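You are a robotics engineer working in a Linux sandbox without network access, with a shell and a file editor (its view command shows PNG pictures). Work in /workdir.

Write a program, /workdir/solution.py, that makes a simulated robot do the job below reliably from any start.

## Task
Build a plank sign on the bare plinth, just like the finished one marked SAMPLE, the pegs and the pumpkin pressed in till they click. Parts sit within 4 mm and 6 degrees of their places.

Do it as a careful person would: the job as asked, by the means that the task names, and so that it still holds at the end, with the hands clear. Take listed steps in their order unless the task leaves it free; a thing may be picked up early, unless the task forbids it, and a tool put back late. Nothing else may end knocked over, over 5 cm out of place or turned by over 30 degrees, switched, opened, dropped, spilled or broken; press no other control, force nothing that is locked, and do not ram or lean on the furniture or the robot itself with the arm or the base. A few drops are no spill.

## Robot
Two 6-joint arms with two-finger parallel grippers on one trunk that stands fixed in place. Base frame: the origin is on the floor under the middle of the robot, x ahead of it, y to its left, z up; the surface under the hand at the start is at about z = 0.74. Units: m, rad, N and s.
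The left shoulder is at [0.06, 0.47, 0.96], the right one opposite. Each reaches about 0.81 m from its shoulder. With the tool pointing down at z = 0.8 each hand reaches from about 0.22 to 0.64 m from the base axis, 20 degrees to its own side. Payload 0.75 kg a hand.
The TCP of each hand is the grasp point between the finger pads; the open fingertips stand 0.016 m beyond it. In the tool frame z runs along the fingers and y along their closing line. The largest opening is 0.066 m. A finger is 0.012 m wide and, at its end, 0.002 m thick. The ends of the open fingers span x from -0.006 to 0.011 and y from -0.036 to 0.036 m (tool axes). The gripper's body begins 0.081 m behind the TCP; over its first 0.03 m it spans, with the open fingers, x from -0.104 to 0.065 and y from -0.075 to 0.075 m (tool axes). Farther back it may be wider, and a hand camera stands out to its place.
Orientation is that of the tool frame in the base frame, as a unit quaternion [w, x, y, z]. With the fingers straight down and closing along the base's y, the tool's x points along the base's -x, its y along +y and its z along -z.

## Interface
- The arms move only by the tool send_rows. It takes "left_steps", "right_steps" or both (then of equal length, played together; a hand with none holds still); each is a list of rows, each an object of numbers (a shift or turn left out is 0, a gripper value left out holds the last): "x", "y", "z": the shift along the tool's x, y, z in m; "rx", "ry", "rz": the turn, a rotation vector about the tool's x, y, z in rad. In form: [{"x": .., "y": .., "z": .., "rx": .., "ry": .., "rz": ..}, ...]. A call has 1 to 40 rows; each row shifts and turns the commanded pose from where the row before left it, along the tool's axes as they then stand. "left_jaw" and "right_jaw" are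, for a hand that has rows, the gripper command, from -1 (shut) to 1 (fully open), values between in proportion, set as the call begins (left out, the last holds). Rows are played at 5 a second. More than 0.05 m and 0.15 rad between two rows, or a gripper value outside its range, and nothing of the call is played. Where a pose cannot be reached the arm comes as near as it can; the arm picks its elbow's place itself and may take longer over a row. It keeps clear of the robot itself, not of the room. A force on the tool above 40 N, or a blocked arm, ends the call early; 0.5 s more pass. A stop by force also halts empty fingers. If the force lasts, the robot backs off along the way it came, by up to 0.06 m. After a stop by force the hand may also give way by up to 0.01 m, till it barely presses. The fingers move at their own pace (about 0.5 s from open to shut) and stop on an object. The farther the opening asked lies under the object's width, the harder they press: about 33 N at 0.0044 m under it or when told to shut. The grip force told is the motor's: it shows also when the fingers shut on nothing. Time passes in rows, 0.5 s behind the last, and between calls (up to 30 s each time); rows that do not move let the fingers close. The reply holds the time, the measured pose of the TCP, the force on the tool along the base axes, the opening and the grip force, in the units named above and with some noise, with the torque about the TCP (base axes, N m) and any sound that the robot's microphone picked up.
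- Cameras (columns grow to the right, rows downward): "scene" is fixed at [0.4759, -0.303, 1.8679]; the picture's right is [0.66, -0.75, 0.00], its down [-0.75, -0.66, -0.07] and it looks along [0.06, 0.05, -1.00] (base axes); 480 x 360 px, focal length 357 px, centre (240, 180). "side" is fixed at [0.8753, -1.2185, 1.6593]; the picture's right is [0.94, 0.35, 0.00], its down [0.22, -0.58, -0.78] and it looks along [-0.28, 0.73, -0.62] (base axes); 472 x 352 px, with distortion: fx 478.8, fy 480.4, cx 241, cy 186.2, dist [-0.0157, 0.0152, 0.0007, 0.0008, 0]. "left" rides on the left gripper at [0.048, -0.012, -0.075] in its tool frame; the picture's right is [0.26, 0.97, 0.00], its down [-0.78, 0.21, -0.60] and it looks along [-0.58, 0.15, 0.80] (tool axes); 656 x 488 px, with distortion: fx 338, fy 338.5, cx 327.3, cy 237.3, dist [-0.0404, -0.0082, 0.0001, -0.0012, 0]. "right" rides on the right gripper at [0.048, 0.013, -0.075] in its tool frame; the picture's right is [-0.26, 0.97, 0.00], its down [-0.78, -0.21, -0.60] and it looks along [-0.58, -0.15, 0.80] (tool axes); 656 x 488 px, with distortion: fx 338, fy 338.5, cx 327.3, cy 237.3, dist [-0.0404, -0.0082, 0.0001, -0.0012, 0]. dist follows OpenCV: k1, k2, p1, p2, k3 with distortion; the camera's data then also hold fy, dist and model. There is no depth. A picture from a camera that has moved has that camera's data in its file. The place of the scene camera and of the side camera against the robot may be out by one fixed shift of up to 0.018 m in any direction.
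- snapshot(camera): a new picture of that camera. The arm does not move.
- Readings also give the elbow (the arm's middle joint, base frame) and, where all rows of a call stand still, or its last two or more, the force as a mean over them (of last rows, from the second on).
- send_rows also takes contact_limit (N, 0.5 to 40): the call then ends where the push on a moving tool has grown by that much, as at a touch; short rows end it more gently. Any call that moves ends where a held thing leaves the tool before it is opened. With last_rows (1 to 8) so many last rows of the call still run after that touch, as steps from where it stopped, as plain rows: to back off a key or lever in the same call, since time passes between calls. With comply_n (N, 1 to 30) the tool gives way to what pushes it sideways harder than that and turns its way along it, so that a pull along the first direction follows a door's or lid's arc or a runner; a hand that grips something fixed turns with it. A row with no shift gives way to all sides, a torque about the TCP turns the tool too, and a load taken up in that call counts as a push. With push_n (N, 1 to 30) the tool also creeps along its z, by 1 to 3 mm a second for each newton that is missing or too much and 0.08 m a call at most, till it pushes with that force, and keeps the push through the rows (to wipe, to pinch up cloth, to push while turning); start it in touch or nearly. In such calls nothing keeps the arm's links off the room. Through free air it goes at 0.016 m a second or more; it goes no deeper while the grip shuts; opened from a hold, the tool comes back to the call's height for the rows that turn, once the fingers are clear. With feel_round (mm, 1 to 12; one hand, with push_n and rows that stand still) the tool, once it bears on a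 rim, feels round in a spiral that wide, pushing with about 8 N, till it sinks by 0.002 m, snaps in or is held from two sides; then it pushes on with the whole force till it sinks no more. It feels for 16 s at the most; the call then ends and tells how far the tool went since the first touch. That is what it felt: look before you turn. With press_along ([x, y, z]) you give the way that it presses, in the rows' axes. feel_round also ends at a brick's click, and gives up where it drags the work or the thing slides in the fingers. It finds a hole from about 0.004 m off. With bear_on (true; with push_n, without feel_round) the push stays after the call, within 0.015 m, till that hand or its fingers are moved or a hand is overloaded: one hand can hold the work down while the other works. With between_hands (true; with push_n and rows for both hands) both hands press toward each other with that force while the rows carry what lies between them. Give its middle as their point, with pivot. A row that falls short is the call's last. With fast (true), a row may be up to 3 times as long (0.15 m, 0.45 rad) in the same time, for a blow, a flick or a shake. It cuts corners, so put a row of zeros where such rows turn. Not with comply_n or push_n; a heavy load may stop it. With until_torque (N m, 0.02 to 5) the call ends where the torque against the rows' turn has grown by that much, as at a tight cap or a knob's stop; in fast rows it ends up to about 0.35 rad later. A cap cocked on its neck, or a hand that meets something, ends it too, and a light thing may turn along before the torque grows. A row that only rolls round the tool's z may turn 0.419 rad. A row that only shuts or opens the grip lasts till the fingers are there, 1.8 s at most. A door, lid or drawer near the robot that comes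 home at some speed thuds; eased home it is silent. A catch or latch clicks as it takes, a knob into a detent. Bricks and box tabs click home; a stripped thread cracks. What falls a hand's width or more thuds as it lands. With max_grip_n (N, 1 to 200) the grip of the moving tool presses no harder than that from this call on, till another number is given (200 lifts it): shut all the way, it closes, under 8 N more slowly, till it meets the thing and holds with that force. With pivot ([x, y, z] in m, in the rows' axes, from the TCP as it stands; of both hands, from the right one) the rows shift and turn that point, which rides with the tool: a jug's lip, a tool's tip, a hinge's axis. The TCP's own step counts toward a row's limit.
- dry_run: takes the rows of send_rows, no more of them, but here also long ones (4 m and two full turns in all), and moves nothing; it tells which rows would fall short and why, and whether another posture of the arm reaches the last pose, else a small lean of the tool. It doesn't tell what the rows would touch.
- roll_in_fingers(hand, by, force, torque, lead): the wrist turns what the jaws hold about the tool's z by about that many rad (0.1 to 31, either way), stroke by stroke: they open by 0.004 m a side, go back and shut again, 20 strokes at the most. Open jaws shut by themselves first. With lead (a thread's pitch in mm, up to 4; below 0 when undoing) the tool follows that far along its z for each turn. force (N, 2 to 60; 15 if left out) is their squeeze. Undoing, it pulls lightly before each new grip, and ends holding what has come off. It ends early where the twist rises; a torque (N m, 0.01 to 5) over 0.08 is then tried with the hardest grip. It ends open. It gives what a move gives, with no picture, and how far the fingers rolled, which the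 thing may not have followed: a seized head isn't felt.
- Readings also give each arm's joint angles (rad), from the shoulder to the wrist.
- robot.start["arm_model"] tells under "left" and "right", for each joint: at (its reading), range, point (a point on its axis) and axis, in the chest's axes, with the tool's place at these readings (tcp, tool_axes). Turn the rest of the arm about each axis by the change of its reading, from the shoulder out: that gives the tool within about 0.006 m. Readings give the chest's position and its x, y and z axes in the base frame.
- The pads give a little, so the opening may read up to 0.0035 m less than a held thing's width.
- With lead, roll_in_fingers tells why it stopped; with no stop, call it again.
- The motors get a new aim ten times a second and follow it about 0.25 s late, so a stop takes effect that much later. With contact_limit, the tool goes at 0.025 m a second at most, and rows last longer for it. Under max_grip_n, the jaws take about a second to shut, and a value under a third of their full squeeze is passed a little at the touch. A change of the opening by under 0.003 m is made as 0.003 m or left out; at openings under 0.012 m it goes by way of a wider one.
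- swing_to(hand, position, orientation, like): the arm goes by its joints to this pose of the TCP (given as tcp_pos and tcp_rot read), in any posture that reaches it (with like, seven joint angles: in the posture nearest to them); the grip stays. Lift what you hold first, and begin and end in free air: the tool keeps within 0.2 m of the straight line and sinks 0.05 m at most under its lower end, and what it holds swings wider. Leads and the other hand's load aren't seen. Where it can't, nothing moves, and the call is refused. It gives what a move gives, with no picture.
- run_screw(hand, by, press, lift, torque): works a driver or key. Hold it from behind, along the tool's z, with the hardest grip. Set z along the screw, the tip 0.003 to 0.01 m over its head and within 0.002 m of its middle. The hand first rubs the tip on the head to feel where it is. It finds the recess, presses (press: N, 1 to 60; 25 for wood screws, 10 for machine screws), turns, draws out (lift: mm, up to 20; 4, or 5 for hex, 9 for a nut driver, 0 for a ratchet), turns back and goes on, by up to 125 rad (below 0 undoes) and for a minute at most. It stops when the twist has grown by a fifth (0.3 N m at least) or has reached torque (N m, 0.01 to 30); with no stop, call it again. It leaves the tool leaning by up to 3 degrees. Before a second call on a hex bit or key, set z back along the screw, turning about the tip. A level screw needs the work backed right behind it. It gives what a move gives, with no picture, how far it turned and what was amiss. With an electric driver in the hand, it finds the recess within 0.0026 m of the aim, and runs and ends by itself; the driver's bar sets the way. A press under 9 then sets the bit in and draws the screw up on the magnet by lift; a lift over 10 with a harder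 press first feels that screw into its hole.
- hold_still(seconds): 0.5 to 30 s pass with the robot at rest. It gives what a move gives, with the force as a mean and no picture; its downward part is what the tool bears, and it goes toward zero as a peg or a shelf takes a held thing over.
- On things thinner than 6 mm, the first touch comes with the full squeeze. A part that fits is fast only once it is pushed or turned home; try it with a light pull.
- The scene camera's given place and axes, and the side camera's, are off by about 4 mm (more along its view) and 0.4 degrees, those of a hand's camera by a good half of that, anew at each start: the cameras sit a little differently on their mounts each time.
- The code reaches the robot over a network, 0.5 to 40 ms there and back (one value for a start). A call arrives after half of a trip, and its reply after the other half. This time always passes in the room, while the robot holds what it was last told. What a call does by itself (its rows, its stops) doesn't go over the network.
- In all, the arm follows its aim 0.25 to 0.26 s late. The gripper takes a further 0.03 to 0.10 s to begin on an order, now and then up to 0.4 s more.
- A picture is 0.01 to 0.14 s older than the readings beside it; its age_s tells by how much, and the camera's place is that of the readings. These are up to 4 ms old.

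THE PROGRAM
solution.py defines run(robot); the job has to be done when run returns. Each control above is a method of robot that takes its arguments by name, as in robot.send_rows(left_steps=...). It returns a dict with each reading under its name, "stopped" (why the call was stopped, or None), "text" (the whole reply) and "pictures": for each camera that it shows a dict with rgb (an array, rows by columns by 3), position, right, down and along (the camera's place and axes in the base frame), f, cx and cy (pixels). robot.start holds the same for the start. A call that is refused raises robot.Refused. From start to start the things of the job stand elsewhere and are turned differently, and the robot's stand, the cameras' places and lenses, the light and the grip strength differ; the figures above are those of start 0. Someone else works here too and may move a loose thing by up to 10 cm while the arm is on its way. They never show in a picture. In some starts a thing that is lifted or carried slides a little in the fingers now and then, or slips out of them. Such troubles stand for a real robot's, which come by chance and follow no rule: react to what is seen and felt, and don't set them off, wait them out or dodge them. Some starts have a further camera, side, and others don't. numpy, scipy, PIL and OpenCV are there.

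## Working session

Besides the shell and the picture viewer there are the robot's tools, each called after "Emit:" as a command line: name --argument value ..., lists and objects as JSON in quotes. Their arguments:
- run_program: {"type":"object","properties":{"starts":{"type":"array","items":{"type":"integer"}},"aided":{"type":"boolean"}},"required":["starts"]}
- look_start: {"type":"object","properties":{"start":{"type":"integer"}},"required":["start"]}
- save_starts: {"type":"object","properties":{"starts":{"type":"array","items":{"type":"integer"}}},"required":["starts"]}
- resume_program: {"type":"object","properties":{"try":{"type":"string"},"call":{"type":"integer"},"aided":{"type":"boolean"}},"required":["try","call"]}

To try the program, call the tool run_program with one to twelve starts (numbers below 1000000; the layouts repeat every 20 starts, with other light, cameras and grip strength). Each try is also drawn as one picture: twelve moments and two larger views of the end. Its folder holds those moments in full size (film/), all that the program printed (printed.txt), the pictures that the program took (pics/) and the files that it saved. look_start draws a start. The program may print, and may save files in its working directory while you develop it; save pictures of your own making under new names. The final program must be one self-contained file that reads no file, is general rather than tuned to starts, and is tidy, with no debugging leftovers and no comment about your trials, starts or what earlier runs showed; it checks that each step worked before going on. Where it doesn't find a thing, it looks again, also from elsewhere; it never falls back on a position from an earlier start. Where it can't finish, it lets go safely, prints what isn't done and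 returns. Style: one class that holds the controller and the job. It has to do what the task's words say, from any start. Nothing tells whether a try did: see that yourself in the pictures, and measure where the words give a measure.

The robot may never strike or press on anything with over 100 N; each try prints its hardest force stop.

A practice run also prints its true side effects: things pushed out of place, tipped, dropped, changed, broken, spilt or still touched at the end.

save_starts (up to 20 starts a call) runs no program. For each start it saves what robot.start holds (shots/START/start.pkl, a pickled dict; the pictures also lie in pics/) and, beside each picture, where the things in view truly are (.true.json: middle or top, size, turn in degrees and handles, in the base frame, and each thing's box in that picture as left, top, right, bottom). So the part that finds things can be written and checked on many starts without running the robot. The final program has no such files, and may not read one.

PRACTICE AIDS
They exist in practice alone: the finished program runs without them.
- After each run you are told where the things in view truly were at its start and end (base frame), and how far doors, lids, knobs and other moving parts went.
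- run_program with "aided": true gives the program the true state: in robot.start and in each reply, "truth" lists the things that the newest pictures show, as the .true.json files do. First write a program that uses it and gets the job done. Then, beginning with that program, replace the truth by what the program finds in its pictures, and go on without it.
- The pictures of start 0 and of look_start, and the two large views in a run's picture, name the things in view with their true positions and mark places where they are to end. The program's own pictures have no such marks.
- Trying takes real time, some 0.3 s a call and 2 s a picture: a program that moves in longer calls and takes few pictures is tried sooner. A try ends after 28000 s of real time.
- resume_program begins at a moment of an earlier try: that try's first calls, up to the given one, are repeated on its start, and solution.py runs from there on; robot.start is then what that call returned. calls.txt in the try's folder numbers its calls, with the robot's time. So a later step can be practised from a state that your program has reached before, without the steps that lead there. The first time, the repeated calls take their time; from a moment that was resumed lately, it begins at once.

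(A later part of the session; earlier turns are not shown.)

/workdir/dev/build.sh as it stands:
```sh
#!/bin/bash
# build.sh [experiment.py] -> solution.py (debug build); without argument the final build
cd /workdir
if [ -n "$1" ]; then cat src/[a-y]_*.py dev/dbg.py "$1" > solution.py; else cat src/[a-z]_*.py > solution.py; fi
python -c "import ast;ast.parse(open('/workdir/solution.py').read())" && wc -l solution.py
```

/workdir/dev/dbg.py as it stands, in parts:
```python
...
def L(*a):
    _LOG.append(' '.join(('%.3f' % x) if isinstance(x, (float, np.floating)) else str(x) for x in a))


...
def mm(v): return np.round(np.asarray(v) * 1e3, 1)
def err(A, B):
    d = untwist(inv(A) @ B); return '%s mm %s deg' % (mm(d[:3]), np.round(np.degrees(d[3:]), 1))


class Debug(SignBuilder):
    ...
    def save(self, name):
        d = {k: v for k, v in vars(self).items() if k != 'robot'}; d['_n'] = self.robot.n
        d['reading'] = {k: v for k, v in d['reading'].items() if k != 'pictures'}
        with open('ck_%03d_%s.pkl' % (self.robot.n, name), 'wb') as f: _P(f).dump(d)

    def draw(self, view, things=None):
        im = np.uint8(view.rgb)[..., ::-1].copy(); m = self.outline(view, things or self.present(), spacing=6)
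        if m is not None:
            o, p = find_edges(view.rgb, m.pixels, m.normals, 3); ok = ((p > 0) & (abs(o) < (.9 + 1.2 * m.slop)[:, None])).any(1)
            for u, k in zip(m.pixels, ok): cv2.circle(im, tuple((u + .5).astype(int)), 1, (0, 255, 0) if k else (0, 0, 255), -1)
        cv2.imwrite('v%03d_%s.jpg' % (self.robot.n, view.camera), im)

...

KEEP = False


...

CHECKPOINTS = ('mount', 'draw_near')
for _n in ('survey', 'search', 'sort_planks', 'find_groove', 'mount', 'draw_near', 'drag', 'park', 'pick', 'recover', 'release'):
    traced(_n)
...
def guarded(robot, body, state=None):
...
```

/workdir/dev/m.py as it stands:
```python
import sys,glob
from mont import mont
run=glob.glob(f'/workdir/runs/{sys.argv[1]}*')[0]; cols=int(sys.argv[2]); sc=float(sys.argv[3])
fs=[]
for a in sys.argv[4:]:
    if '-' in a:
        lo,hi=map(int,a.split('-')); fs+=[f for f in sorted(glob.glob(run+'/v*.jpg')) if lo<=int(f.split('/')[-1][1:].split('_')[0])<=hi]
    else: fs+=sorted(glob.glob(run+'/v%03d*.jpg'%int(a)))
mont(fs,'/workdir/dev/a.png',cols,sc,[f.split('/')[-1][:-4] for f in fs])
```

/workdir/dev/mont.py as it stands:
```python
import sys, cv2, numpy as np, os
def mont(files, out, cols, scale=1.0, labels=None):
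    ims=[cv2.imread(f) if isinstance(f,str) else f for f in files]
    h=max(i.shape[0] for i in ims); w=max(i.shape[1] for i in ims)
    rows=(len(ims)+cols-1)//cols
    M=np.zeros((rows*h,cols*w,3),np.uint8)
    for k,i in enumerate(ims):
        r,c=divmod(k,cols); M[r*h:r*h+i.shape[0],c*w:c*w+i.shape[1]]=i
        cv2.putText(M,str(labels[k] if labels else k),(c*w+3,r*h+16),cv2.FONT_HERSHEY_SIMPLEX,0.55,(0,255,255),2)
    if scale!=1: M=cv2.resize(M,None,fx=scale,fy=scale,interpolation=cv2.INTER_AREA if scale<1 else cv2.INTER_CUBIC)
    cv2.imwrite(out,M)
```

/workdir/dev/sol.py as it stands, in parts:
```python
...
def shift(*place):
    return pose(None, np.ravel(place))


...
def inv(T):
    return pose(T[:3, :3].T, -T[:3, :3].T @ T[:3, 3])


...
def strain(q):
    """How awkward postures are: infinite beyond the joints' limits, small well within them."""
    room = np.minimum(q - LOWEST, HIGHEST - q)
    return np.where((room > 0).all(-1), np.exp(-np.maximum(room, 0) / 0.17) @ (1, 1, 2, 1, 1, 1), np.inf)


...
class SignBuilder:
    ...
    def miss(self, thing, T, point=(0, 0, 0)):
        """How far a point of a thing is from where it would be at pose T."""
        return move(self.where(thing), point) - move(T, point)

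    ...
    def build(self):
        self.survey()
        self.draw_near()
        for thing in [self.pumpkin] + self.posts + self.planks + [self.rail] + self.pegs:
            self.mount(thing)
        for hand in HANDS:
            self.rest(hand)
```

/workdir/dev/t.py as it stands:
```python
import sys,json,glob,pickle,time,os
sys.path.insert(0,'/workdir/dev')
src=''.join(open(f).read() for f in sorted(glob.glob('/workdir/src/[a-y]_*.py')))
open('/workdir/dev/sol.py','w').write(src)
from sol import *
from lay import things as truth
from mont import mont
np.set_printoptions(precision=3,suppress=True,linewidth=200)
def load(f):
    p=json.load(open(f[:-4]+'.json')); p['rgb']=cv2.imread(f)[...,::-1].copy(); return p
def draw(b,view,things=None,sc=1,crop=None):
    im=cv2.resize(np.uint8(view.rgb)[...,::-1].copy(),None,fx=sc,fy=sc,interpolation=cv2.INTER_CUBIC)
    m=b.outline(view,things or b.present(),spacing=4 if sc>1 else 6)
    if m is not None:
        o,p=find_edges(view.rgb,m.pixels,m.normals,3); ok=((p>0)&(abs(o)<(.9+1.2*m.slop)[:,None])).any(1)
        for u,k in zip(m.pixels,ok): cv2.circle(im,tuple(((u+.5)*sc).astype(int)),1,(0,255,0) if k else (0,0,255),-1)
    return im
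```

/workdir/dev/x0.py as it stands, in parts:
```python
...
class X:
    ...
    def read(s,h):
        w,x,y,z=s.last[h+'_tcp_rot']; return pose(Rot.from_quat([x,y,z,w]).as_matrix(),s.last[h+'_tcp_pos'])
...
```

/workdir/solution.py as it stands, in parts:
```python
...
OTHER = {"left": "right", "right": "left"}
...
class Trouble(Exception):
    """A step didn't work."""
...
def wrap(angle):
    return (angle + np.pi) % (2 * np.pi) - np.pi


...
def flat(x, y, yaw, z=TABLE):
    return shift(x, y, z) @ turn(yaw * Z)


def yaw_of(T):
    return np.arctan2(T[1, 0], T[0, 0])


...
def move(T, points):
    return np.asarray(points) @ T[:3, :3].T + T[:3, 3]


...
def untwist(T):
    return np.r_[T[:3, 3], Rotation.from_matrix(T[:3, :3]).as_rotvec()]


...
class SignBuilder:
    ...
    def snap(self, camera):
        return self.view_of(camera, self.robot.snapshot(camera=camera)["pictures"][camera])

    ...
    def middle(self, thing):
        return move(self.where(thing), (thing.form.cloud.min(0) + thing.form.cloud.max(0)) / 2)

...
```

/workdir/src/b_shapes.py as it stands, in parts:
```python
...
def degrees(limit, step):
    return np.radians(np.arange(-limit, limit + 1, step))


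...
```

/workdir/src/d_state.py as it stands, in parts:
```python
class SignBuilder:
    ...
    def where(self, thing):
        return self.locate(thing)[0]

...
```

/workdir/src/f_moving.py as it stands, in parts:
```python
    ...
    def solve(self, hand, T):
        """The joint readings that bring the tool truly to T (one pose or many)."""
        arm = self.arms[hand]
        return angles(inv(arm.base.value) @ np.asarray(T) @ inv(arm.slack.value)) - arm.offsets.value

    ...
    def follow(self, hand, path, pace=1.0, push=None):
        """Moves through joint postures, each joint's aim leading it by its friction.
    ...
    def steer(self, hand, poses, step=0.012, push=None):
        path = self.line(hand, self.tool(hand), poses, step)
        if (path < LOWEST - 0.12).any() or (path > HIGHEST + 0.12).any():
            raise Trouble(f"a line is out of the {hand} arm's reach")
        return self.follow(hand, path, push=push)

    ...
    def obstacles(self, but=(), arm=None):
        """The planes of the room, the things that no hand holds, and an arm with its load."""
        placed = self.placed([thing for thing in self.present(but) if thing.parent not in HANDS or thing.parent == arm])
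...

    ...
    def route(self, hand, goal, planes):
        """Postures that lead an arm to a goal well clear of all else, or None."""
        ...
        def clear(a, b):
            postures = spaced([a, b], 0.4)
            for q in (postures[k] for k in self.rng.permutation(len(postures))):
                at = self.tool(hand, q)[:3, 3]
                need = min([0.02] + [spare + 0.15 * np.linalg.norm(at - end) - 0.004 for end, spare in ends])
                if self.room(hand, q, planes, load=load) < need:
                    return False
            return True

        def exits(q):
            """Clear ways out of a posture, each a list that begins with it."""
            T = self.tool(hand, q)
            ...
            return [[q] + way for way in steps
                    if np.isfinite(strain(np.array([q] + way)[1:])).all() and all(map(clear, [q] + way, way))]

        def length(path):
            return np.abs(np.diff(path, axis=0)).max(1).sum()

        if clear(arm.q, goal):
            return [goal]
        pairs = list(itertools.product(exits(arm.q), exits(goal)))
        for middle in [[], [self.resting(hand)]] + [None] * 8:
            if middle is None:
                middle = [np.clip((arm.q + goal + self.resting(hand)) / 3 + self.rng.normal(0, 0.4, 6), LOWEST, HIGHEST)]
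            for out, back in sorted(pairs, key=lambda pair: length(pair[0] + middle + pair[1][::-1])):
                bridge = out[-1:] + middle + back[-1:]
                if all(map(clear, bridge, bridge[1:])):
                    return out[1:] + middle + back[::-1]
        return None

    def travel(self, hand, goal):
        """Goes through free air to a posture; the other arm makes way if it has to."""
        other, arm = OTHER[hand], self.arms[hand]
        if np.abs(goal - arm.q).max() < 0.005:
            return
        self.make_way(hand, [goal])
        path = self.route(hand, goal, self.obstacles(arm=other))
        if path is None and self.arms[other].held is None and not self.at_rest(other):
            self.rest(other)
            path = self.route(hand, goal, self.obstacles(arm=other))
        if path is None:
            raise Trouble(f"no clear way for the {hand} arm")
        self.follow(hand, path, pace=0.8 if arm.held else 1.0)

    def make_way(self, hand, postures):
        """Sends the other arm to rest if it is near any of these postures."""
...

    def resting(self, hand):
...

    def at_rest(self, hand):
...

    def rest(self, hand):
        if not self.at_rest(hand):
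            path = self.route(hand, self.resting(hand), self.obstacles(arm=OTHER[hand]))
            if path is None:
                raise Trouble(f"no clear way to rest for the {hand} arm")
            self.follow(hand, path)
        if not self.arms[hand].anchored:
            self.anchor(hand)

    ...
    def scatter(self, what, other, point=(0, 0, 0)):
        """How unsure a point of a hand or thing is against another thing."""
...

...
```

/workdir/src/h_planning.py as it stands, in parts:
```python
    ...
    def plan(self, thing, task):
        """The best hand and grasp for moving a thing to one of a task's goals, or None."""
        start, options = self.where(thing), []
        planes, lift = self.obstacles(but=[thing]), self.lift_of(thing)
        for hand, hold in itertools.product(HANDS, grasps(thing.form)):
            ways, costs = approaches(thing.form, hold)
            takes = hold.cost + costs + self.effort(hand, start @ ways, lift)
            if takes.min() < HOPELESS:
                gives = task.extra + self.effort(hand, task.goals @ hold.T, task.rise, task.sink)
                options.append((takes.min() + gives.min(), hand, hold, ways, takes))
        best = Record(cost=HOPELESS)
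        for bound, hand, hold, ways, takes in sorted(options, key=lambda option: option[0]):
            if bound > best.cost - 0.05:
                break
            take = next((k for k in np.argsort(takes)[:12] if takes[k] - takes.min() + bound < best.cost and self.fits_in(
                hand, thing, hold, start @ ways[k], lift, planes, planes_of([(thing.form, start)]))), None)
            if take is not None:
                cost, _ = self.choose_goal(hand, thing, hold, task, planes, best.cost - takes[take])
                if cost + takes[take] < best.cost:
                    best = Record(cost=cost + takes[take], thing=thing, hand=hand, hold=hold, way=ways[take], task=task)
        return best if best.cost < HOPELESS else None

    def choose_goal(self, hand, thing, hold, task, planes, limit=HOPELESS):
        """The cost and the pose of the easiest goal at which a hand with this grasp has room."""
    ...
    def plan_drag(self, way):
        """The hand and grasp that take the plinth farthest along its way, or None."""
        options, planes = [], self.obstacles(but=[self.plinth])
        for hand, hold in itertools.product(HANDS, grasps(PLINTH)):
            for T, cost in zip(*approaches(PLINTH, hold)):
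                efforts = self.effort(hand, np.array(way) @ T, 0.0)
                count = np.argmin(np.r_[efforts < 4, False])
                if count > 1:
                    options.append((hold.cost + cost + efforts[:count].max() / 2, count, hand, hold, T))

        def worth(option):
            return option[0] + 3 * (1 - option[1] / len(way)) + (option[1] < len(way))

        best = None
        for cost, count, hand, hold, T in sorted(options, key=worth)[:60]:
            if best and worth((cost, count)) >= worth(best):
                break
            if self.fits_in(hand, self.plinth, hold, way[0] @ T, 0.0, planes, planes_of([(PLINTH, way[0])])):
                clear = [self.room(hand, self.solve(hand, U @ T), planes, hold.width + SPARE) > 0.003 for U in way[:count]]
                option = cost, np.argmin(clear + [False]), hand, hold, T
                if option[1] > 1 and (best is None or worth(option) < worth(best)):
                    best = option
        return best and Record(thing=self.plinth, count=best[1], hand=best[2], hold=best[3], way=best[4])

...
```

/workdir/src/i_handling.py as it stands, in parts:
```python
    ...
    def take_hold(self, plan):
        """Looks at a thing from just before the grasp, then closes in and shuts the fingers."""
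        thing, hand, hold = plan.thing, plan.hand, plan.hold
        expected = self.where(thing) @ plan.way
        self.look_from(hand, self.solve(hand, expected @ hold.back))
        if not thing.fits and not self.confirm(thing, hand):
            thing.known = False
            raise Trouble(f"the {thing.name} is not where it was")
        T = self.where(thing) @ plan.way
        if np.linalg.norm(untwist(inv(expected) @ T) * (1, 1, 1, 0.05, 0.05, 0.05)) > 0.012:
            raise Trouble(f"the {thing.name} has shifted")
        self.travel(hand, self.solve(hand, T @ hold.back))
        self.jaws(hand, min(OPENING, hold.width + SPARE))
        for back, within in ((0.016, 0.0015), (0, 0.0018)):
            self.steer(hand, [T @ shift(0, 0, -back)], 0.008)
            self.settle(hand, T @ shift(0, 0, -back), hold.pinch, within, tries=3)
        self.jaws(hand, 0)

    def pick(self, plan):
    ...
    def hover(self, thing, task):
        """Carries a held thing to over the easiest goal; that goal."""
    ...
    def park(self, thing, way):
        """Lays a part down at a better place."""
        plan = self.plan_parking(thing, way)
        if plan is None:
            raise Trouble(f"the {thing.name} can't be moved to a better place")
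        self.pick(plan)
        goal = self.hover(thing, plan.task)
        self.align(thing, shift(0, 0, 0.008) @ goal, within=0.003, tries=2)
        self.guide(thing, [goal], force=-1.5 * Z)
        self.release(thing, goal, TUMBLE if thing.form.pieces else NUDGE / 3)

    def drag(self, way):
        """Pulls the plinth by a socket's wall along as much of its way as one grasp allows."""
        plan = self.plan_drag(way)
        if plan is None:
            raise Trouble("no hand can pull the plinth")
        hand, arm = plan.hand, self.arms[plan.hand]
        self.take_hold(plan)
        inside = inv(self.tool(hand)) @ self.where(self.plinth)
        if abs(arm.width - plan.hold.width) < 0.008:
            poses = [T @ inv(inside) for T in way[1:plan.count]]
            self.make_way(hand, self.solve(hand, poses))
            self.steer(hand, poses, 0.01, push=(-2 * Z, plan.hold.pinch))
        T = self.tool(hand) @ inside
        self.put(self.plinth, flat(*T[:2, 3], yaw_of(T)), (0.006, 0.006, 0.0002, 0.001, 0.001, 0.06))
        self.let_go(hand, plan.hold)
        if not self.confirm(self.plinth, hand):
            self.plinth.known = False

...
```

```bash
cd /workdir && python - <<'E'
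def sub(p,a,b):
    s=open(p).read(); assert a in s,(p,a); open(p,'w').write(s.replace(a,b))
F='src/f_moving.py'
s=open(F).read(); i=s.index("        pairs = list(itertools.product(exits"); j=s.index("    def travel(self")
s=s[:i]+'''        trees = exits(arm.q), exits(goal)
        pairs = itertools.product(*trees)
        for attempt in range(300):
            for out, back in sorted(pairs, key=lambda pair: length(pair[0] + pair[1][::-1]))[:100 if attempt == 0 else 5]:
                if clear(out[-1], back[-1]):
                    return out[1:] + back[::-1]
            side, pairs = attempt % 2, []
            way = trees[side][self.rng.integers(len(trees[side]))]
            q = way[-1] + (self.resting(hand) - way[-1]) * self.rng.uniform(0, 0.5) + self.rng.normal(0, 0.2, 6)
            if np.isfinite(strain(q)) and clear(way[-1], q):
                trees[side].append(way + [q])
                pairs = [(way + [q], other)[::1 - 2 * side] for other in trees[1 - side]]
        return None

'''+s[j:]
open(F,'w').write(s)
sub('src/j_job.py','''        self.pick(plan)
        goal = self.hover(thing, self.task(thing))''','''        self.pick(plan)
        goal = self.hover(thing, plan.task)''')
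sub('src/h_planning.py','''                cost, _ = self.choose_goal(''','''                cost, goal = self.choose_goal(''')
sub('src/h_planning.py','''way=ways[take], task=task)''','''way=ways[take],
                                  task=task, goal=goal)''')
sub('src/i_handling.py','''        expected = self.where(thing) @ plan.way
''','''        expected = self.where(thing) @ plan.way
        self.make_way(hand, self.solve(hand, [expected] + [T @ hold.T for T in plan.poses]))
''')
sub('src/h_planning.py','task=task, goal=goal)','task=task, poses=[goal, shift(0, 0, task.rise) @ goal])')
sub('src/h_planning.py','count=best[1], hand','poses=way[1:best[1]], hand')
sub('src/i_handling.py','''            poses = [T @ inv(inside) for T in way[1:plan.count]]
            self.make_way(hand, self.solve(hand, poses))
            self.steer(hand, poses, 0.01''','''            self.steer(hand, [T @ inv(inside) for T in plan.poses], 0.01''')
E
cat > dev/mockall.sh <<'E'
#!/bin/bash
cd /workdir; export OMP_NUM_THREADS=1 OPENBLAS_NUM_THREADS=1; python dev/t.py
python dev/mock.py $1 0 1 2 3 4 5 6 7 8 9 > dev/o1.txt 2>&1 & sleep 1
python dev/mock.py $1 10 11 12 13 14 15 16 17 18 19 > dev/o2.txt 2>&1; wait; cat dev/o1.txt dev/o2.txt
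E
chmod +x dev/mockall.sh; dev/mockall.sh 0
```

```text
0 ok cpu 38 sim 461 snaps 49 | PARK pegg r c1.0 t80 | PARK rail r c1.7 t15 | DRAG 20 ->0.35 -0.03 144 site 3.4 plih r c0.0 t10 | pumn r c0.4 t50 | post r c0.7 t15 | post r c0.7 t15 | plak l c1.2 t20 | plak l c3.2 t20 SKEW24 | plak l c0.9 t20 | plak l c2.1 t20 SKEW8 | plak l c0.9 t20 | rail r c0.6 t15 | pegg r c0.6 t80 | pegg r c0.3 t50
1 FAIL no clear way to rest for the right arm @mount>pick>take_hold>make_way>rest cpu 30 sim 229 snaps 19 | PARK rail l c1.7 t15 | DRAG 17 ->0.34 0.02 -1 site 0.3 plih r c0.0 t20 | DRAG 5 ->0.34 0.02 -1 site 0.3 plih l c0.0 t0 | | PARK pumn r c3.4 t80 cl-10 pumn r c0.3 t30 cl-10 | post r c0.9 t15 | post r c1.2 t45 | plak l c0.4 t0 NOROUTE 15.79 88.00 40.00 [0.4  0.04 0.9 ] [ 0.26 -0.59  1.11]
2 ok cpu 32 sim 472 snaps 49 | PARK pumn r c0.6 t30 cl10 | PARK rail l c1.2 t0 | DRAG 19 ->0.37 0.08 -28 site 0.2 plih l c0.0 t10 | pumn r c0.3 t50 | post r c2.1 t45 | post r c1.4 t30 | plak l c0.3 t0 | plak l c0.7 t0 | plak l c0.4 t0 | plak l c0.3 t0 | plak l c0.3 t0 | rail l c0.3 t0 | pegg r c0.6 t80 | pegg r c0.5 t60 cl-10
3 ok cpu 42 sim 544 snaps 53 | PARK pegg l c1.4 t70 cl20 | PARK rail r c2.0 t0 | DRAG 31 ->0.30 0.03 110 site 0.3 plih r c0.0 t0 | DRAG 5 ->0.28 0.02 90 site 0.2 plih l c0.0 t0 | | PARK pumn r c0.7 t70 pumn r c0.4 t30 cl-10 | post r c0.8 t15 | post r c0.9 t30 | plak l c0.8 t0 | plak l c3.1 t0 SKEW24 | plak l c0.4 t0 | plak l c1.9 t0 SKEW12 | plak l c0.5 t0 | rail r c0.5 t15 | pegg l c-0.4 t30 | pegg r c0.5 t60
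4 FAIL no clear way to rest for the right arm @mount>pick>take_hold>make_way>rest cpu 22 sim 187 snaps 16 | PARK rail r c1.8 t15 | DRAG 19 ->0.31 0.04 -68 site 0.3 plih r c0.0 t20 | pumn r c1.8 t70 cl20 | post r c0.8 t0 | post r c1.1 t45 | plak l c0.5 t0 NOROUTE 15.79 88.00 40.00 [0.312 0.101 0.9  ] [ 0.26 -0.59  1.11]
5 FAIL no clear way to rest for the right arm @mount>pick>take_hold>make_way>rest cpu 21 sim 145 snaps 15 | DRAG 12 ->0.29 0.04 103 site 0.1 plih l c0.0 t10 | pumn r c1.0 t30 cl-10 | post r c0.7 t0 | post r c0.8 t45 | plak l c0.3 t0 NOROUTE 15.79 88.00 40.00 [0.26  0.088 0.9  ] [ 0.26 -0.59  1.11]
6 ok cpu 46 sim 489 snaps 50 | PARK rail r c1.6 t0 | DRAG 23 ->0.28 0.01 90 site 0.2 plih r c0.0 t0 | | PARK pumn r c1.6 t110 pumn r c0.7 t50 | post r c0.9 t0 | post r c0.8 t30 | plak l c0.4 t0 | plak l c1.7 t0 SKEW12 | plak l c0.4 t0 | plak l c0.7 t0 | plak l c0.4 t0 | rail r c0.5 t15 | pegg r c0.8 t90 | pegg r c0.3 t40
7 FAIL the pumpkin can't be moved to a better place @mount>park cpu 5 sim 48 snaps 3 | PARK rail l c2.0 t15 | DRAG 8 ->0.36 0.03 -7 site 0.3 plih l c0.0 t0 | | PARK
8 FAIL the peg can't be moved to a better place @mount>park cpu 27 sim 346 snaps 40 | PARK rail l c1.8 t15 | DRAG 16 ->0.36 0.03 -15 site 0.3 plih r c0.0 t40 | pumn r c0.3 t50 | post r c1.3 t15 | post r c3.5 t60 | plak l c0.4 t0 | plak l c0.9 t10 | plak l c0.5 t0 | plak l c0.5 t0 | plak l c0.4 t0 | rail l c0.4 t15 | | PARK
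9 ok cpu 38 sim 463 snaps 50 | DRAG 20 ->0.34 0.06 121 site 0.2 plih r c0.0 t0 SKEW8 | | PARK pumn r c1.5 t70 pumn r c1.0 t40 cl-10 | post r c1.4 t75 | post r c1.6 t0 | plak l c0.5 t0 | plak l c2.2 t0 SKEW16 | plak l c0.4 t0 | plak l c1.1 t0 SKEW4 | plak l c0.4 t0 | rail r c2.6 t15 SKEW4 | pegg r c-0.2 t40 | pegg r c-0.1 t40
10 ok cpu 40 sim 499 snaps 50 | PARK pumn r c0.7 t50 | DRAG 27 ->0.27 0.01 90 site 0.5 plih r c0.0 t10 | DRAG 5 ->0.27 0.01 93 site 0.6 plih l c0.0 t0 | pumn r c0.4 t40 cl-10 | post r c0.9 t0 | post r c0.8 t30 | plak l c0.6 t0 | plak l c2.6 t0 SKEW20 | plak l c0.4 t0 | plak l c1.4 t0 SKEW8 | plak l c0.4 t0 | rail r c0.6 t15 | pegg r c0.1 t60 | pegg r c1.2 t80 cl10
11 ok cpu 37 sim 471 snaps 49 | PARK rail l c1.0 t0 | DRAG 14 ->0.31 0.04 102 site 0.2 plih r c0.0 t0 | | PARK pumn r c1.3 t90 pumn r c0.7 t30 | post r c1.0 t15 | post r c2.7 t30 | plak l c1.2 t0 SKEW4 | plak l c3.8 t0 SKEW32 | plak l c0.3 t0 | plak l c2.3 t0 SKEW20 | plak l c0.5 t0 | rail l c0.4 t0 | pegg r c3.3 t110 cl10 | pegg r c1.0 t80 cl10
12 ok cpu 53 sim 560 snaps 58 | DRAG 46 ->0.34 0.26 -180 site 17.9 plih r c0.0 t20 | DRAG 45 ->0.34 0.26 -180 site 17.9 plih r c0.0 t30 | PARK pegg r c0.4 t50 | PARK rail r c1.9 t0 | DRAG 35 ->0.26 0.00 90 site 0.6 plih r c0.0 t30 | DRAG 27 ->0.26 0.00 90 site 0.6 plih r c0.0 t20 | DRAG 10 ->0.26 0.00 90 site 0.6 plih r c0.0 t10 | pumn r c2.3 t50 cl-20 | post r c0.9 t0 | post r c0.8 t30 | plak l c0.6 t0 | plak l c2.5 t0 SKEW20 | plak l c0.4 t0 | plak l c1.4 t0 SKEW4 | plak l c0.5 t0 | rail r c0.4 t0 | pegg r c-0.1 t50 | | PARK pegg r c1.8 t110 pegg r c0.3 t50
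13 FAIL no hand can set the post in @mount cpu 10 sim 113 snaps 9 | PARK pegg l c1.1 t90 | PARK rail l c1.5 t0 | DRAG 14 ->0.38 0.09 146 site 0.2 plih l c0.0 t0 | pumn r c1.3 t40 cl10 |
14 FAIL no clear way to rest for the right arm @mount>pick>take_hold>make_way>rest cpu 24 sim 172 snaps 16 | PARK rail l c2.4 t30 | DRAG 19 ->0.35 0.02 -10 site 0.4 plih r c0.0 t40 SKEW-4 | pumn r c0.8 t30 cl20 | post r c1.1 t15 | post r c1.8 t45 | plak l c0.5 t0 NOROUTE 15.79 88.00 40.00 [0.41  0.035 0.9  ] [ 0.26 -0.59  1.11]
15 ok cpu 47 sim 536 snaps 51 | PARK pegg r c1.5 t80 | PARK rail r c2.3 t15 | DRAG 30 ->0.29 -0.04 101 site 1.2 plih r c0.0 t10 | DRAG 2 ->0.27 -0.04 94 site 1.0 plih l c0.0 t0 | pumn r c0.3 t50 | post r c0.7 t15 | post r c0.6 t0 | plak l c1.5 t0 | plak l c3.3 t0 SKEW12 | plak l c1.4 t10 | plak l c2.2 t0 SKEW4 | plak l c1.3 t10 | rail r c0.5 t15 | pegg r c0.1 t50 | pegg r c1.1 t80 cl10
16 FAIL the peg can't be moved to a better place @mount>park cpu 35 sim 388 snaps 43 | DRAG 17 ->0.29 0.04 92 site 0.1 plih l c0.0 t10 | | PARK pumn r c3.5 t120 pumn r c0.7 t50 | post r c0.9 t15 | post r c1.0 t30 | plak l c1.0 t0 SKEW4 | plak l c3.6 t0 SKEW32 | plak l c0.3 t0 | plak l c2.2 t0 SKEW16 | plak l c0.4 t0 | rail l c1.2 t30 | pegg r c1.0 t100 | | PARK
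17 ok cpu 40 sim 490 snaps 50 | PARK rail l c1.8 t15 | DRAG 21 ->0.29 0.02 88 site 0.1 plih r c0.0 t0 | pumn r c3.4 t50 cl20 | post r c0.9 t15 | post r c0.9 t30 | plak l c0.7 t0 | plak l c2.9 t0 SKEW24 | plak l c0.3 t0 | plak l c1.7 t0 SKEW12 | plak l c0.4 t0 | rail l c0.4 t0 | pegg r c0.5 t80 | | PARK pegg r c3.3 t120 cl10 pegg r c-0.1 t40
18 FAIL the pumpkin can't be moved to a better place @mount>park cpu 5 sim 27 snaps 2 | DRAG 12 ->0.28 0.03 -85 site 0.2 plih r c0.0 t10 | | PARK
19 ok cpu 33 sim 432 snaps 49 | PARK rail l c1.8 t15 | DRAG 14 ->0.36 0.03 -8 site 0.3 plih r c0.0 t30 | pumn l c1.3 t50 cl-10 | post r c1.3 t45 | post r c1.0 t15 | plak l c0.5 t0 | plak l c0.5 t0 | plak l c0.8 t0 | plak l c0.4 t0 | plak l c0.6 t0 | rail l c0.4 t15 | pegg r c0.2 t60 | pegg r c0.1 t40
```

```bash
cd /workdir
python - <<'E'
def sub(p,a,b):
    s=open(p).read(); assert a in s,(p,a); open(p,'w').write(s.replace(a,b))
F='src/f_moving.py'
sub(F,'''    def rest(self, hand):
        if not self.at_rest(hand):
            path = self.route(hand, self.resting(hand), self.obstacles(arm=OTHER[hand]))
            if path is None:
                raise Trouble(f"no clear way to rest for the {hand} arm")
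            self.follow(hand, path)
''','''    def rest(self, hand, first=True):
        if not self.at_rest(hand):
            path = self.route(hand, self.resting(hand), self.obstacles(arm=OTHER[hand]))
            if path is None and first:
                self.rest(OTHER[hand], first=False)
                path = self.route(hand, self.resting(hand), self.obstacles(arm=OTHER[hand]))
            if path is None:
                raise Trouble(f"no clear way to rest for the {hand} arm")
            self.follow(hand, path)
''')
sub(F,"spare + 0.15 * np.linalg.norm(at - end) - 0.004","spare + 0.1 * np.linalg.norm(at - end) - 0.005")
sub('dev/dbg.py','''KEEP = False
''','''    def state(self, hand):
        a = self.arms[hand]
        return 'F', np.round(self.reading[hand + '_force']).astype(int), 'lead', np.round(mm(a.sent - a.q)).astype(int), 'w %.1f' % (a.width * 1e3)

    def guide(self, thing, poses, step=0.004, force=None, point=(0, 0, 0)):
        r = super().guide(thing, poses, step, force, point)
        R = self.where(self.plinth)[:3, :3]
        L('  guide', self.robot.n, 'f', None if force is None else np.round(force @ R, 1), 'miss', mm(self.miss(thing, poses[-1], point) @ R),
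          'rot', np.round(np.degrees(untwist(self.where(thing) @ inv(poses[-1]))[3:] @ R), 1), *self.state(thing.parent))
        if FILM and force is not None: self.draw(self.snap(OTHER[thing.parent]))
        return r

    def settle(self, hand, T, *a, **k):
        n = self.robot.n; r = super().settle(hand, T, *a, **k)
        L('  settle', self.robot.n, 'tries', self.robot.n - n, 'left %.1f' % (r * 1e3))
        return r

    def jaws(self, hand, width):
        super().jaws(hand, width)
        if width == 0: L('  shut', self.robot.n, 'w %.1f' % (self.arms[hand].width * 1e3), 'grip', self.reading[hand + '_gripper_force'])

    def watch(self, thing, partners, point, goal):
        before = thing.value
        try: super().watch(thing, partners, point, goal)
        finally: L('  watch', self.robot.n, 'in hand', err(before, thing.value), 'scatter', [float(mm(self.scatter(thing, p, point))) for p in partners])

    def take_hold(self, plan):
        h = plan.hold
        L('  hold', plan.hand, 'cost %.1f' % getattr(plan, 'cost', 0), 'at', mm(move(h.T, h.pinch)), 'z', np.round(h.T[:3, 2], 2), 'y', np.round(h.T[:3, 1], 2), 'skew %.0f' % np.degrees(np.arcsin(abs((self.where(plan.thing) @ plan.way)[2, 1]))))
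        super().take_hold(plan)
        if FILM: self.draw(self.snap(plan.hand))

    def mount(self, thing):
        L('> mount', thing.name, '@%d t=%.0f' % (self.robot.n, self.robot.t)); self.save('mount_' + thing.name)
        super().mount(thing)
        self.true_sign([thing])

    def true_sign(self, things=None):
        T = self.robot.truth; T = T.get('things', []) if isinstance(T, dict) else T
        P = [t for t in T if 'bare' in t['name']]
        for thing in things or []:
            L('  est', thing.name, thing.fits, err(self.nearest_goal(thing), self.where(thing)))
        if P:
            P = flat(*P[0]['centre'][:2], np.radians(P[0]['yaw']))
            for t in T:
                c = move(inv(P), t['centre'])
                if abs(c[0]) < .14 and abs(c[1]) < .06 and 'bare' not in t['name'] and (things is None or min(np.linalg.norm(self.middle(x) - t['centre']) for x in things) < .025):
                    L('  true', t['name'], np.round(mm(c)), round(np.degrees(wrap(np.radians(t['yaw']) - yaw_of(P)))), t['tilt'])

    def nearest_goal(self, thing):
        W = self.where(thing)
        return min(self.task(thing).goals, key=lambda G: np.linalg.norm((G - W) * (.05, .05, .05, 1)))


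KEEP = FILM = False
''')
sub('dev/dbg.py',"'find_groove', 'mount', 'draw_near'","'find_groove', 'draw_near'")
sub('dev/dbg.py',"CHECKPOINTS = ('mount', 'draw_near')","CHECKPOINTS = ('drag', 'draw_near')")
E
cat > dev/x2.py <<'E'

FILM = True
def run(robot):
    guarded(robot, lambda b: b.build())
E
dev/build.sh dev/x2.py
```

```text
1994 solution.py
```

Emit:
run_program --starts '[39,26]' --aided true

```text
start 39: the program ran to its end; ended at 237 s after 100 calls; force stops 1, the hardest at 40 N; side effects: ps rail on the floor; ps plinth is still touched; ps pumpkin is still touched; picture: runs/011_start39/film.png
truly, at the start (base frame, m): bare sign plinth middle [0.553, 0.012, 0.753], turned -90.0 degrees; grooved post middle [0.516, -0.232, 0.856], turned -175.0 degrees; grooved post middle [0.523, -0.322, 0.856], turned -85.0 degrees; green plank middle [0.41, 0.298, 0.764], turned -82.0 degrees; orange plank middle [0.513, 0.313, 0.764], turned -82.0 degrees; white plank middle [0.307, 0.283, 0.764], turned -82.0 degrees; red plank middle [0.462, 0.305, 0.764], turned -82.0 degrees; yellow plank middle [0.359, 0.29, 0.764], turned -82.0 degrees; sign cap rail middle [0.38, 0.004, 0.748], turned -55.0 degrees; cream pumpkin peg middle [0.615, -0.349, 0.754], turned -93.0 degrees; cream pumpkin peg middle [0.248, -0.165, 0.754], turned 78.0 degrees; orange wooden pumpkin middle [0.279, -0.059, 0.762], turned 20.0 degrees; post and peg rack middle [0.47, -0.281, 0.758], turned -85.0 degrees; plank rack middle [0.41, 0.298, 0.746], turned -82.0 degrees
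truly, at the end (base frame, m): bare sign plinth middle [0.366, 0.016, 0.753], turned -9.0 degrees; grooved post middle [0.516, -0.232, 0.856], turned -175.0 degrees; grooved post middle [0.523, -0.322, 0.856], turned -85.0 degrees; green plank middle [0.41, 0.298, 0.764], turned -82.0 degrees; orange plank middle [0.513, 0.313, 0.764], turned -82.0 degrees; white plank middle [0.307, 0.283, 0.764], turned -82.0 degrees; red plank middle [0.462, 0.305, 0.764], turned -82.0 degrees; yellow plank middle [0.359, 0.29, 0.764], turned -82.0 degrees; sign cap rail middle [0.341, 0.962, 0.008], turned 86.0 degrees; cream pumpkin peg middle [0.615, -0.349, 0.754], turned -93.0 degrees; cream pumpkin peg middle [0.248, -0.165, 0.754], turned 78.0 degrees; orange wooden pumpkin middle [0.446, -0.023, 0.777], turned 108.0 degrees; post and peg rack middle [0.47, -0.281, 0.758], turned -85.0 degrees; plank rack middle [0.41, 0.298, 0.746], turned -82.0 degrees; finished sample sign middle [0.804, 0.309, 0.867], turned -104.0 degrees
^^^^^^^^^^^^^^^^^^^^^^^^^^^^^^^^^^^^^^^^^^^^^^^^^^^^^^^^^^
  File "solution.py", line 1071, in steer
    return self.follow(hand, path, push=push)
           ~~~~~~~~~~~^^^^^^^^^^^^^^^^^^^^^^^
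  File "solution.py", line 1053, in follow
    reply = self.send(hand, aims + aims[-1:])
  File "solution.py", line 1033, in send
    raise Trouble(f"the {hand} arm was stopped: {reply['stopped']}")
<run_path>.Trouble: the right arm was stopped: stopped in row 5 (right hand): the force on the tool passed its limit at 40 N (the readings are from after the stop); the commanded pose is now the measured one

calls 100 sim 237 real 333 cpu 37

start 26: the program ran to its end; ended at 213 s after 84 calls; force stops 1, the hardest at 40 N; side effects: ps block is still touched; picture: runs/011_start26/film.png
truly, at the start (base frame, m): bare sign plinth middle [0.58, -0.11, 0.753], turned 60.0 degrees; grooved post middle [0.485, -0.361, 0.856], turned -179.0 degrees; grooved post middle [0.487, -0.451, 0.856], turned -89.0 degrees; green plank middle [0.502, 0.213, 0.764], turned -86.0 degrees; orange plank middle [0.606, 0.219, 0.764], turned -86.0 degrees; white plank middle [0.398, 0.206, 0.764], turned -86.0 degrees; red plank middle [0.554, 0.216, 0.764], turned -86.0 degrees; yellow plank middle [0.45, 0.209, 0.764], turned -86.0 degrees; sign cap rail middle [0.32, -0.057, 0.748], turned -123.0 degrees; cream pumpkin peg middle [0.327, -0.254, 0.754], turned 148.0 degrees; cream pumpkin peg middle [0.653, -0.416, 0.754], turned -168.0 degrees; orange wooden pumpkin middle [0.329, -0.537, 0.762], turned -127.0 degrees; post and peg rack middle [0.436, -0.407, 0.758], turned -89.0 degrees; plank rack middle [0.502, 0.213, 0.746], turned -86.0 degrees
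truly, at the end (base frame, m): bare sign plinth middle [0.278, 0.012, 0.753], turned 84.0 degrees; grooved post middle [0.485, -0.361, 0.856], turned -179.0 degrees; grooved post middle [0.487, -0.451, 0.856], turned -89.0 degrees; green plank middle [0.502, 0.213, 0.764], turned -86.0 degrees; orange plank middle [0.606, 0.219, 0.764], turned -86.0 degrees; white plank middle [0.398, 0.206, 0.764], turned -86.0 degrees; red plank middle [0.554, 0.216, 0.764], turned -86.0 degrees; yellow plank middle [0.45, 0.209, 0.764], turned -86.0 degrees; sign cap rail middle [0.514, -0.65, 0.748], turned -149.0 degrees; cream pumpkin peg middle [0.327, -0.254, 0.754], turned 148.0 degrees; cream pumpkin peg middle [0.653, -0.416, 0.754], turned -168.0 degrees; orange wooden pumpkin middle [0.329, -0.537, 0.762], turned -127.0 degrees; post and peg rack middle [0.436, -0.407, 0.758], turned -89.0 degrees
ne 1082, in settle
    self.follow(hand, [self.arms[hand].q + fewest_joints(J * weight[:, None], error)])
    ~~~~~~~~~~~^^^^^^^^^^^^^^^^^^^^^^^^^^^^^^^^^^^^^^^^^^^^^^^^^^^^^^^^^^^^^^^^^^^^^^^
  File "solution.py", line 1053, in follow
    reply = self.send(hand, aims + aims[-1:])
  File "solution.py", line 1033, in send
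    raise Trouble(f"the {hand} arm was stopped: {reply['stopped']}")
<run_path>.Trouble: the right arm was stopped: stopped in row 2 (right hand): the force on the tool passed its limit at 40 N (the readings are from after the stop); the commanded pose is now the measured one

calls 84 sim 213 real 292 cpu 39
```

```bash
cd /workdir && for s in 39 26; do sed -n '/> draw_near/,/Traceback/p' runs/011_start$s/log.txt | cut -c1-200; done
```

```text
> draw_near @42 t=129
> park rail @42 t=129
> pick @42 t=129
  hold left cost 1.8 at [0. 0. 0.] z [-0.26  0.   -0.97] y [ 0. -1.  0.] skew 0
  see 44 left d 0.2mm 0.1deg ok: 7 bad: []
  settle 47 tries 0 left 0.7
  settle 48 tries 0 left 0.7
  shut 49 w 31.0 grip 32.300
  guide 53 f None miss [ 1.6 -2.3 -1.6] rot [-0.5 -0.5  0. ] F [-5 -2  4] lead [ 3 -7 -1 -6 -9  4] w 31.0
  settle 53 tries 0 left 3.0
  guide 54 f [ 0.   0.  -1.5] miss [-0.4  2.1 -0.1] rot [ 0.4  0.3 -0. ] F [-10  -5   5] lead [ -1  -4 -12  -2   0   4] w 31.0
> release rail @55 t=158
   SOUND 56 ['heard: thud'] ['heard']
> drag @57 t=162
  hold right cost 0.0 at [122.2  22.   24. ] z [ 0.    0.5  -0.87] y [-1.  0.  0.] skew 0
  see 60 right d 0.9mm 0.2deg ok: 3 bad: []
  settle 64 tries 1 left 0.9
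  settle 65 tries 0 left 0.4
  shut 66 w 25.2 grip 31.700
  see 73 right d 0.7mm 0.1deg ok: 7 bad: ['rail']
> mount pumpkin @73 t=194
> pick @73 t=194
  hold right cost 0.2 at [0. 0. 0.] z [-0.5   0.   -0.87] y [0. 1. 0.] skew 15
  see 75 right d 0.8mm 0.1deg ok: 6 bad: []
  settle 78 tries 0 left 0.8
  settle 79 tries 0 left 0.8
  shut 80 w 41.8 grip 31.900
  see 84 right d 0.2mm 0.1deg ok: 3 bad: []
  see 87 left d 0.6mm 0.1deg ok: 6 bad: []
  see 89 left d 0.4mm 0.0deg ok: 6 bad: []
  watch 89 in hand [-0.4  0.   2. ] mm [-1.4  2.5 -0.1] deg scatter [0.6]
  guide 90 f None miss [-1.6  0.7  0.1] rot [ 0.2  0.3 -0.2] F [-11 -15   3] lead [ -2  -5 -15   0   4  -2] w 41.8
  settle 91 tries 1 left 0.9
  guide 92 f [ 0. -0. -1.] miss [0.1 0.2 0.2] rot [ 0. -0.  0.] F [2 3 6] lead [-1 -3  4 -2 -1  5] w 41.8
  guide 94 f [ 0. -0. -3.] miss [-0.6 -0.8  2.2] rot [0.  0.1 0. ] F [-1 -1 10] lead [-1  9  0  2 -1  7] w 41.8
  guide 96 f [  0.  -0. -10.] miss [-0.9 -0.6  1.3] rot [ 0.5  0.8 -0.9] F [ -7 -11  15] lead [ 2 21 -2 10  2  2] w 41.8
  guide 98 f [  0.  -0. -18.] miss [-1.3 -0.9 -0.2] rot [ 0.6  1.3 -1.3] F [ 6  4 18] lead [ 9 36 12 26  7 -2] w 41.8
   STOP 100 stopped in row 5 (right hand): the force on the tool passed its limit at 40 N (the readings are from after the stop); the commanded pose is now the measured one
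Traceback (most recent call last):
> draw_near @42 t=122
> park rail @42 t=122
> pick @42 t=122
  hold right cost 1.7 at [0. 0. 0.] z [ 0.  0. -1.] y [0. 1. 0.] skew 0
  see 44 right d 0.5mm 0.1deg ok: 6 bad: []
  settle 47 tries 0 left 0.6
  settle 48 tries 0 left 1.6
  shut 49 w 31.0 grip 33.200
  guide 54 f None miss [-0.5  1.8 -1.7] rot [0.6 0.2 0.2] F [-6  3  4] lead [ -2  -8  -1   1 -11   5] w 31.0
  settle 54 tries 0 left 2.1
  guide 55 f [-0.  -0.  -1.5] miss [-0.  -1.2  0.2] rot [-0.5 -0.1  0. ] F [ 4 -1  5] lead [-1 -1 -5  1  3  6] w 31.0
> release rail @56 t=155
> drag @58 t=158
  hold right cost 0.0 at [-122.2   22.    24. ] z [ 0.  0. -1.] y [-1.  0.  0.] skew 0
  see 61 right d 0.8mm 0.1deg ok: 3 bad: []
  settle 64 tries 0 left 1.1
  settle 65 tries 0 left 1.7
  shut 66 w 25.2 grip 33.200
  see 74 right d 0.6mm 0.0deg ok: 2 bad: []
> mount pumpkin @74 t=189
> park pumpkin @74 t=189
> pick @74 t=189
  hold right cost 1.5 at [0. 0. 0.] z [-0.94  0.    0.34] y [0. 1. 0.] skew 6
  see 77 right d 1.1mm 0.1deg ok: 4 bad: []
  settle 82 tries 2 left 0.5
   STOP 84 stopped in row 2 (right hand): the force on the tool passed its limit at 40 N (the readings are from after the stop); the commanded pose is now the measured one
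! pick Trouble('the right arm was stopped: stopped in row 2 (right hand): the force on the tool passed its limit at 40 N (the readings are from after the stop); the commanded pose is now the measured 
! park Trouble('the right arm was stopped: stopped in row 2 (right hand): the force on the tool passed its limit at 40 N (the readings are from after the stop); the commanded pose is now the measured 
Traceback (most recent call last):
```

View /workdir/runs/011_start39/film.png

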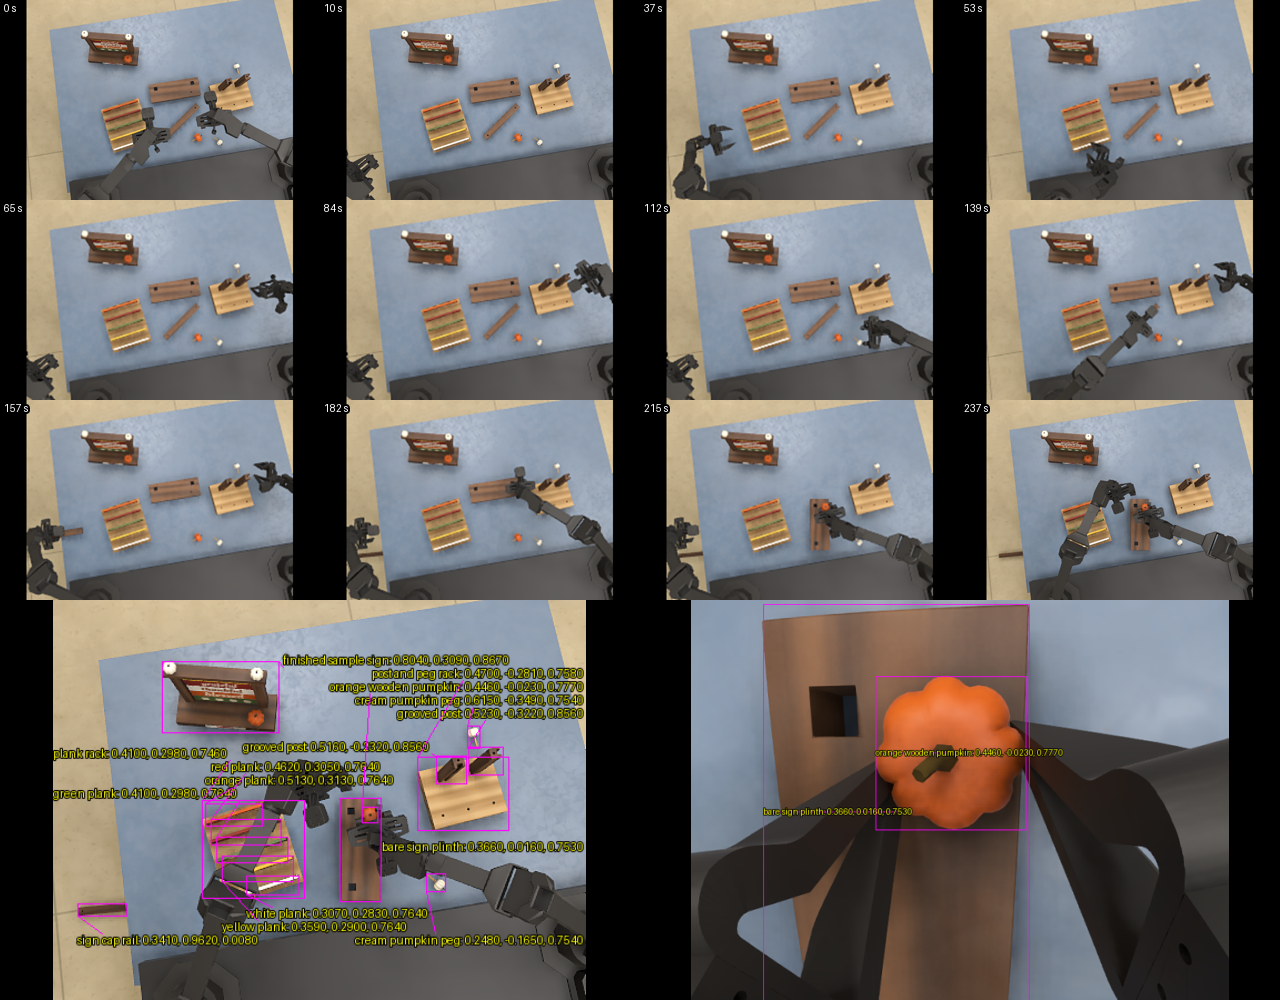

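```bash
cd /workdir && python - <<'E'
import cv2,sys
sys.path.insert(0,'dev')
from mont import mont
f=cv2.imread('runs/011_start26/film.png')[600:]
mont([f,cv2.hconcat([cv2.resize(cv2.imread('runs/011_start26/v077_right.jpg'),(538,400)),cv2.resize(cv2.imread('runs/011_start39/v099_left.jpg'),(538,400))])],'dev/a.png',1)
E
ls runs/011_start39/*.pkl runs/011_start26/*.pkl
```

```text
runs/011_start26/ck_042_draw_near.pkl
runs/011_start26/ck_058_drag.pkl
runs/011_start26/ck_074_mount_pumpkin.pkl
runs/011_start26/ck_084_end.pkl
runs/011_start39/ck_042_draw_near.pkl
runs/011_start39/ck_057_drag.pkl
runs/011_start39/ck_073_mount_pumpkin.pkl
runs/011_start39/ck_100_end.pkl
```

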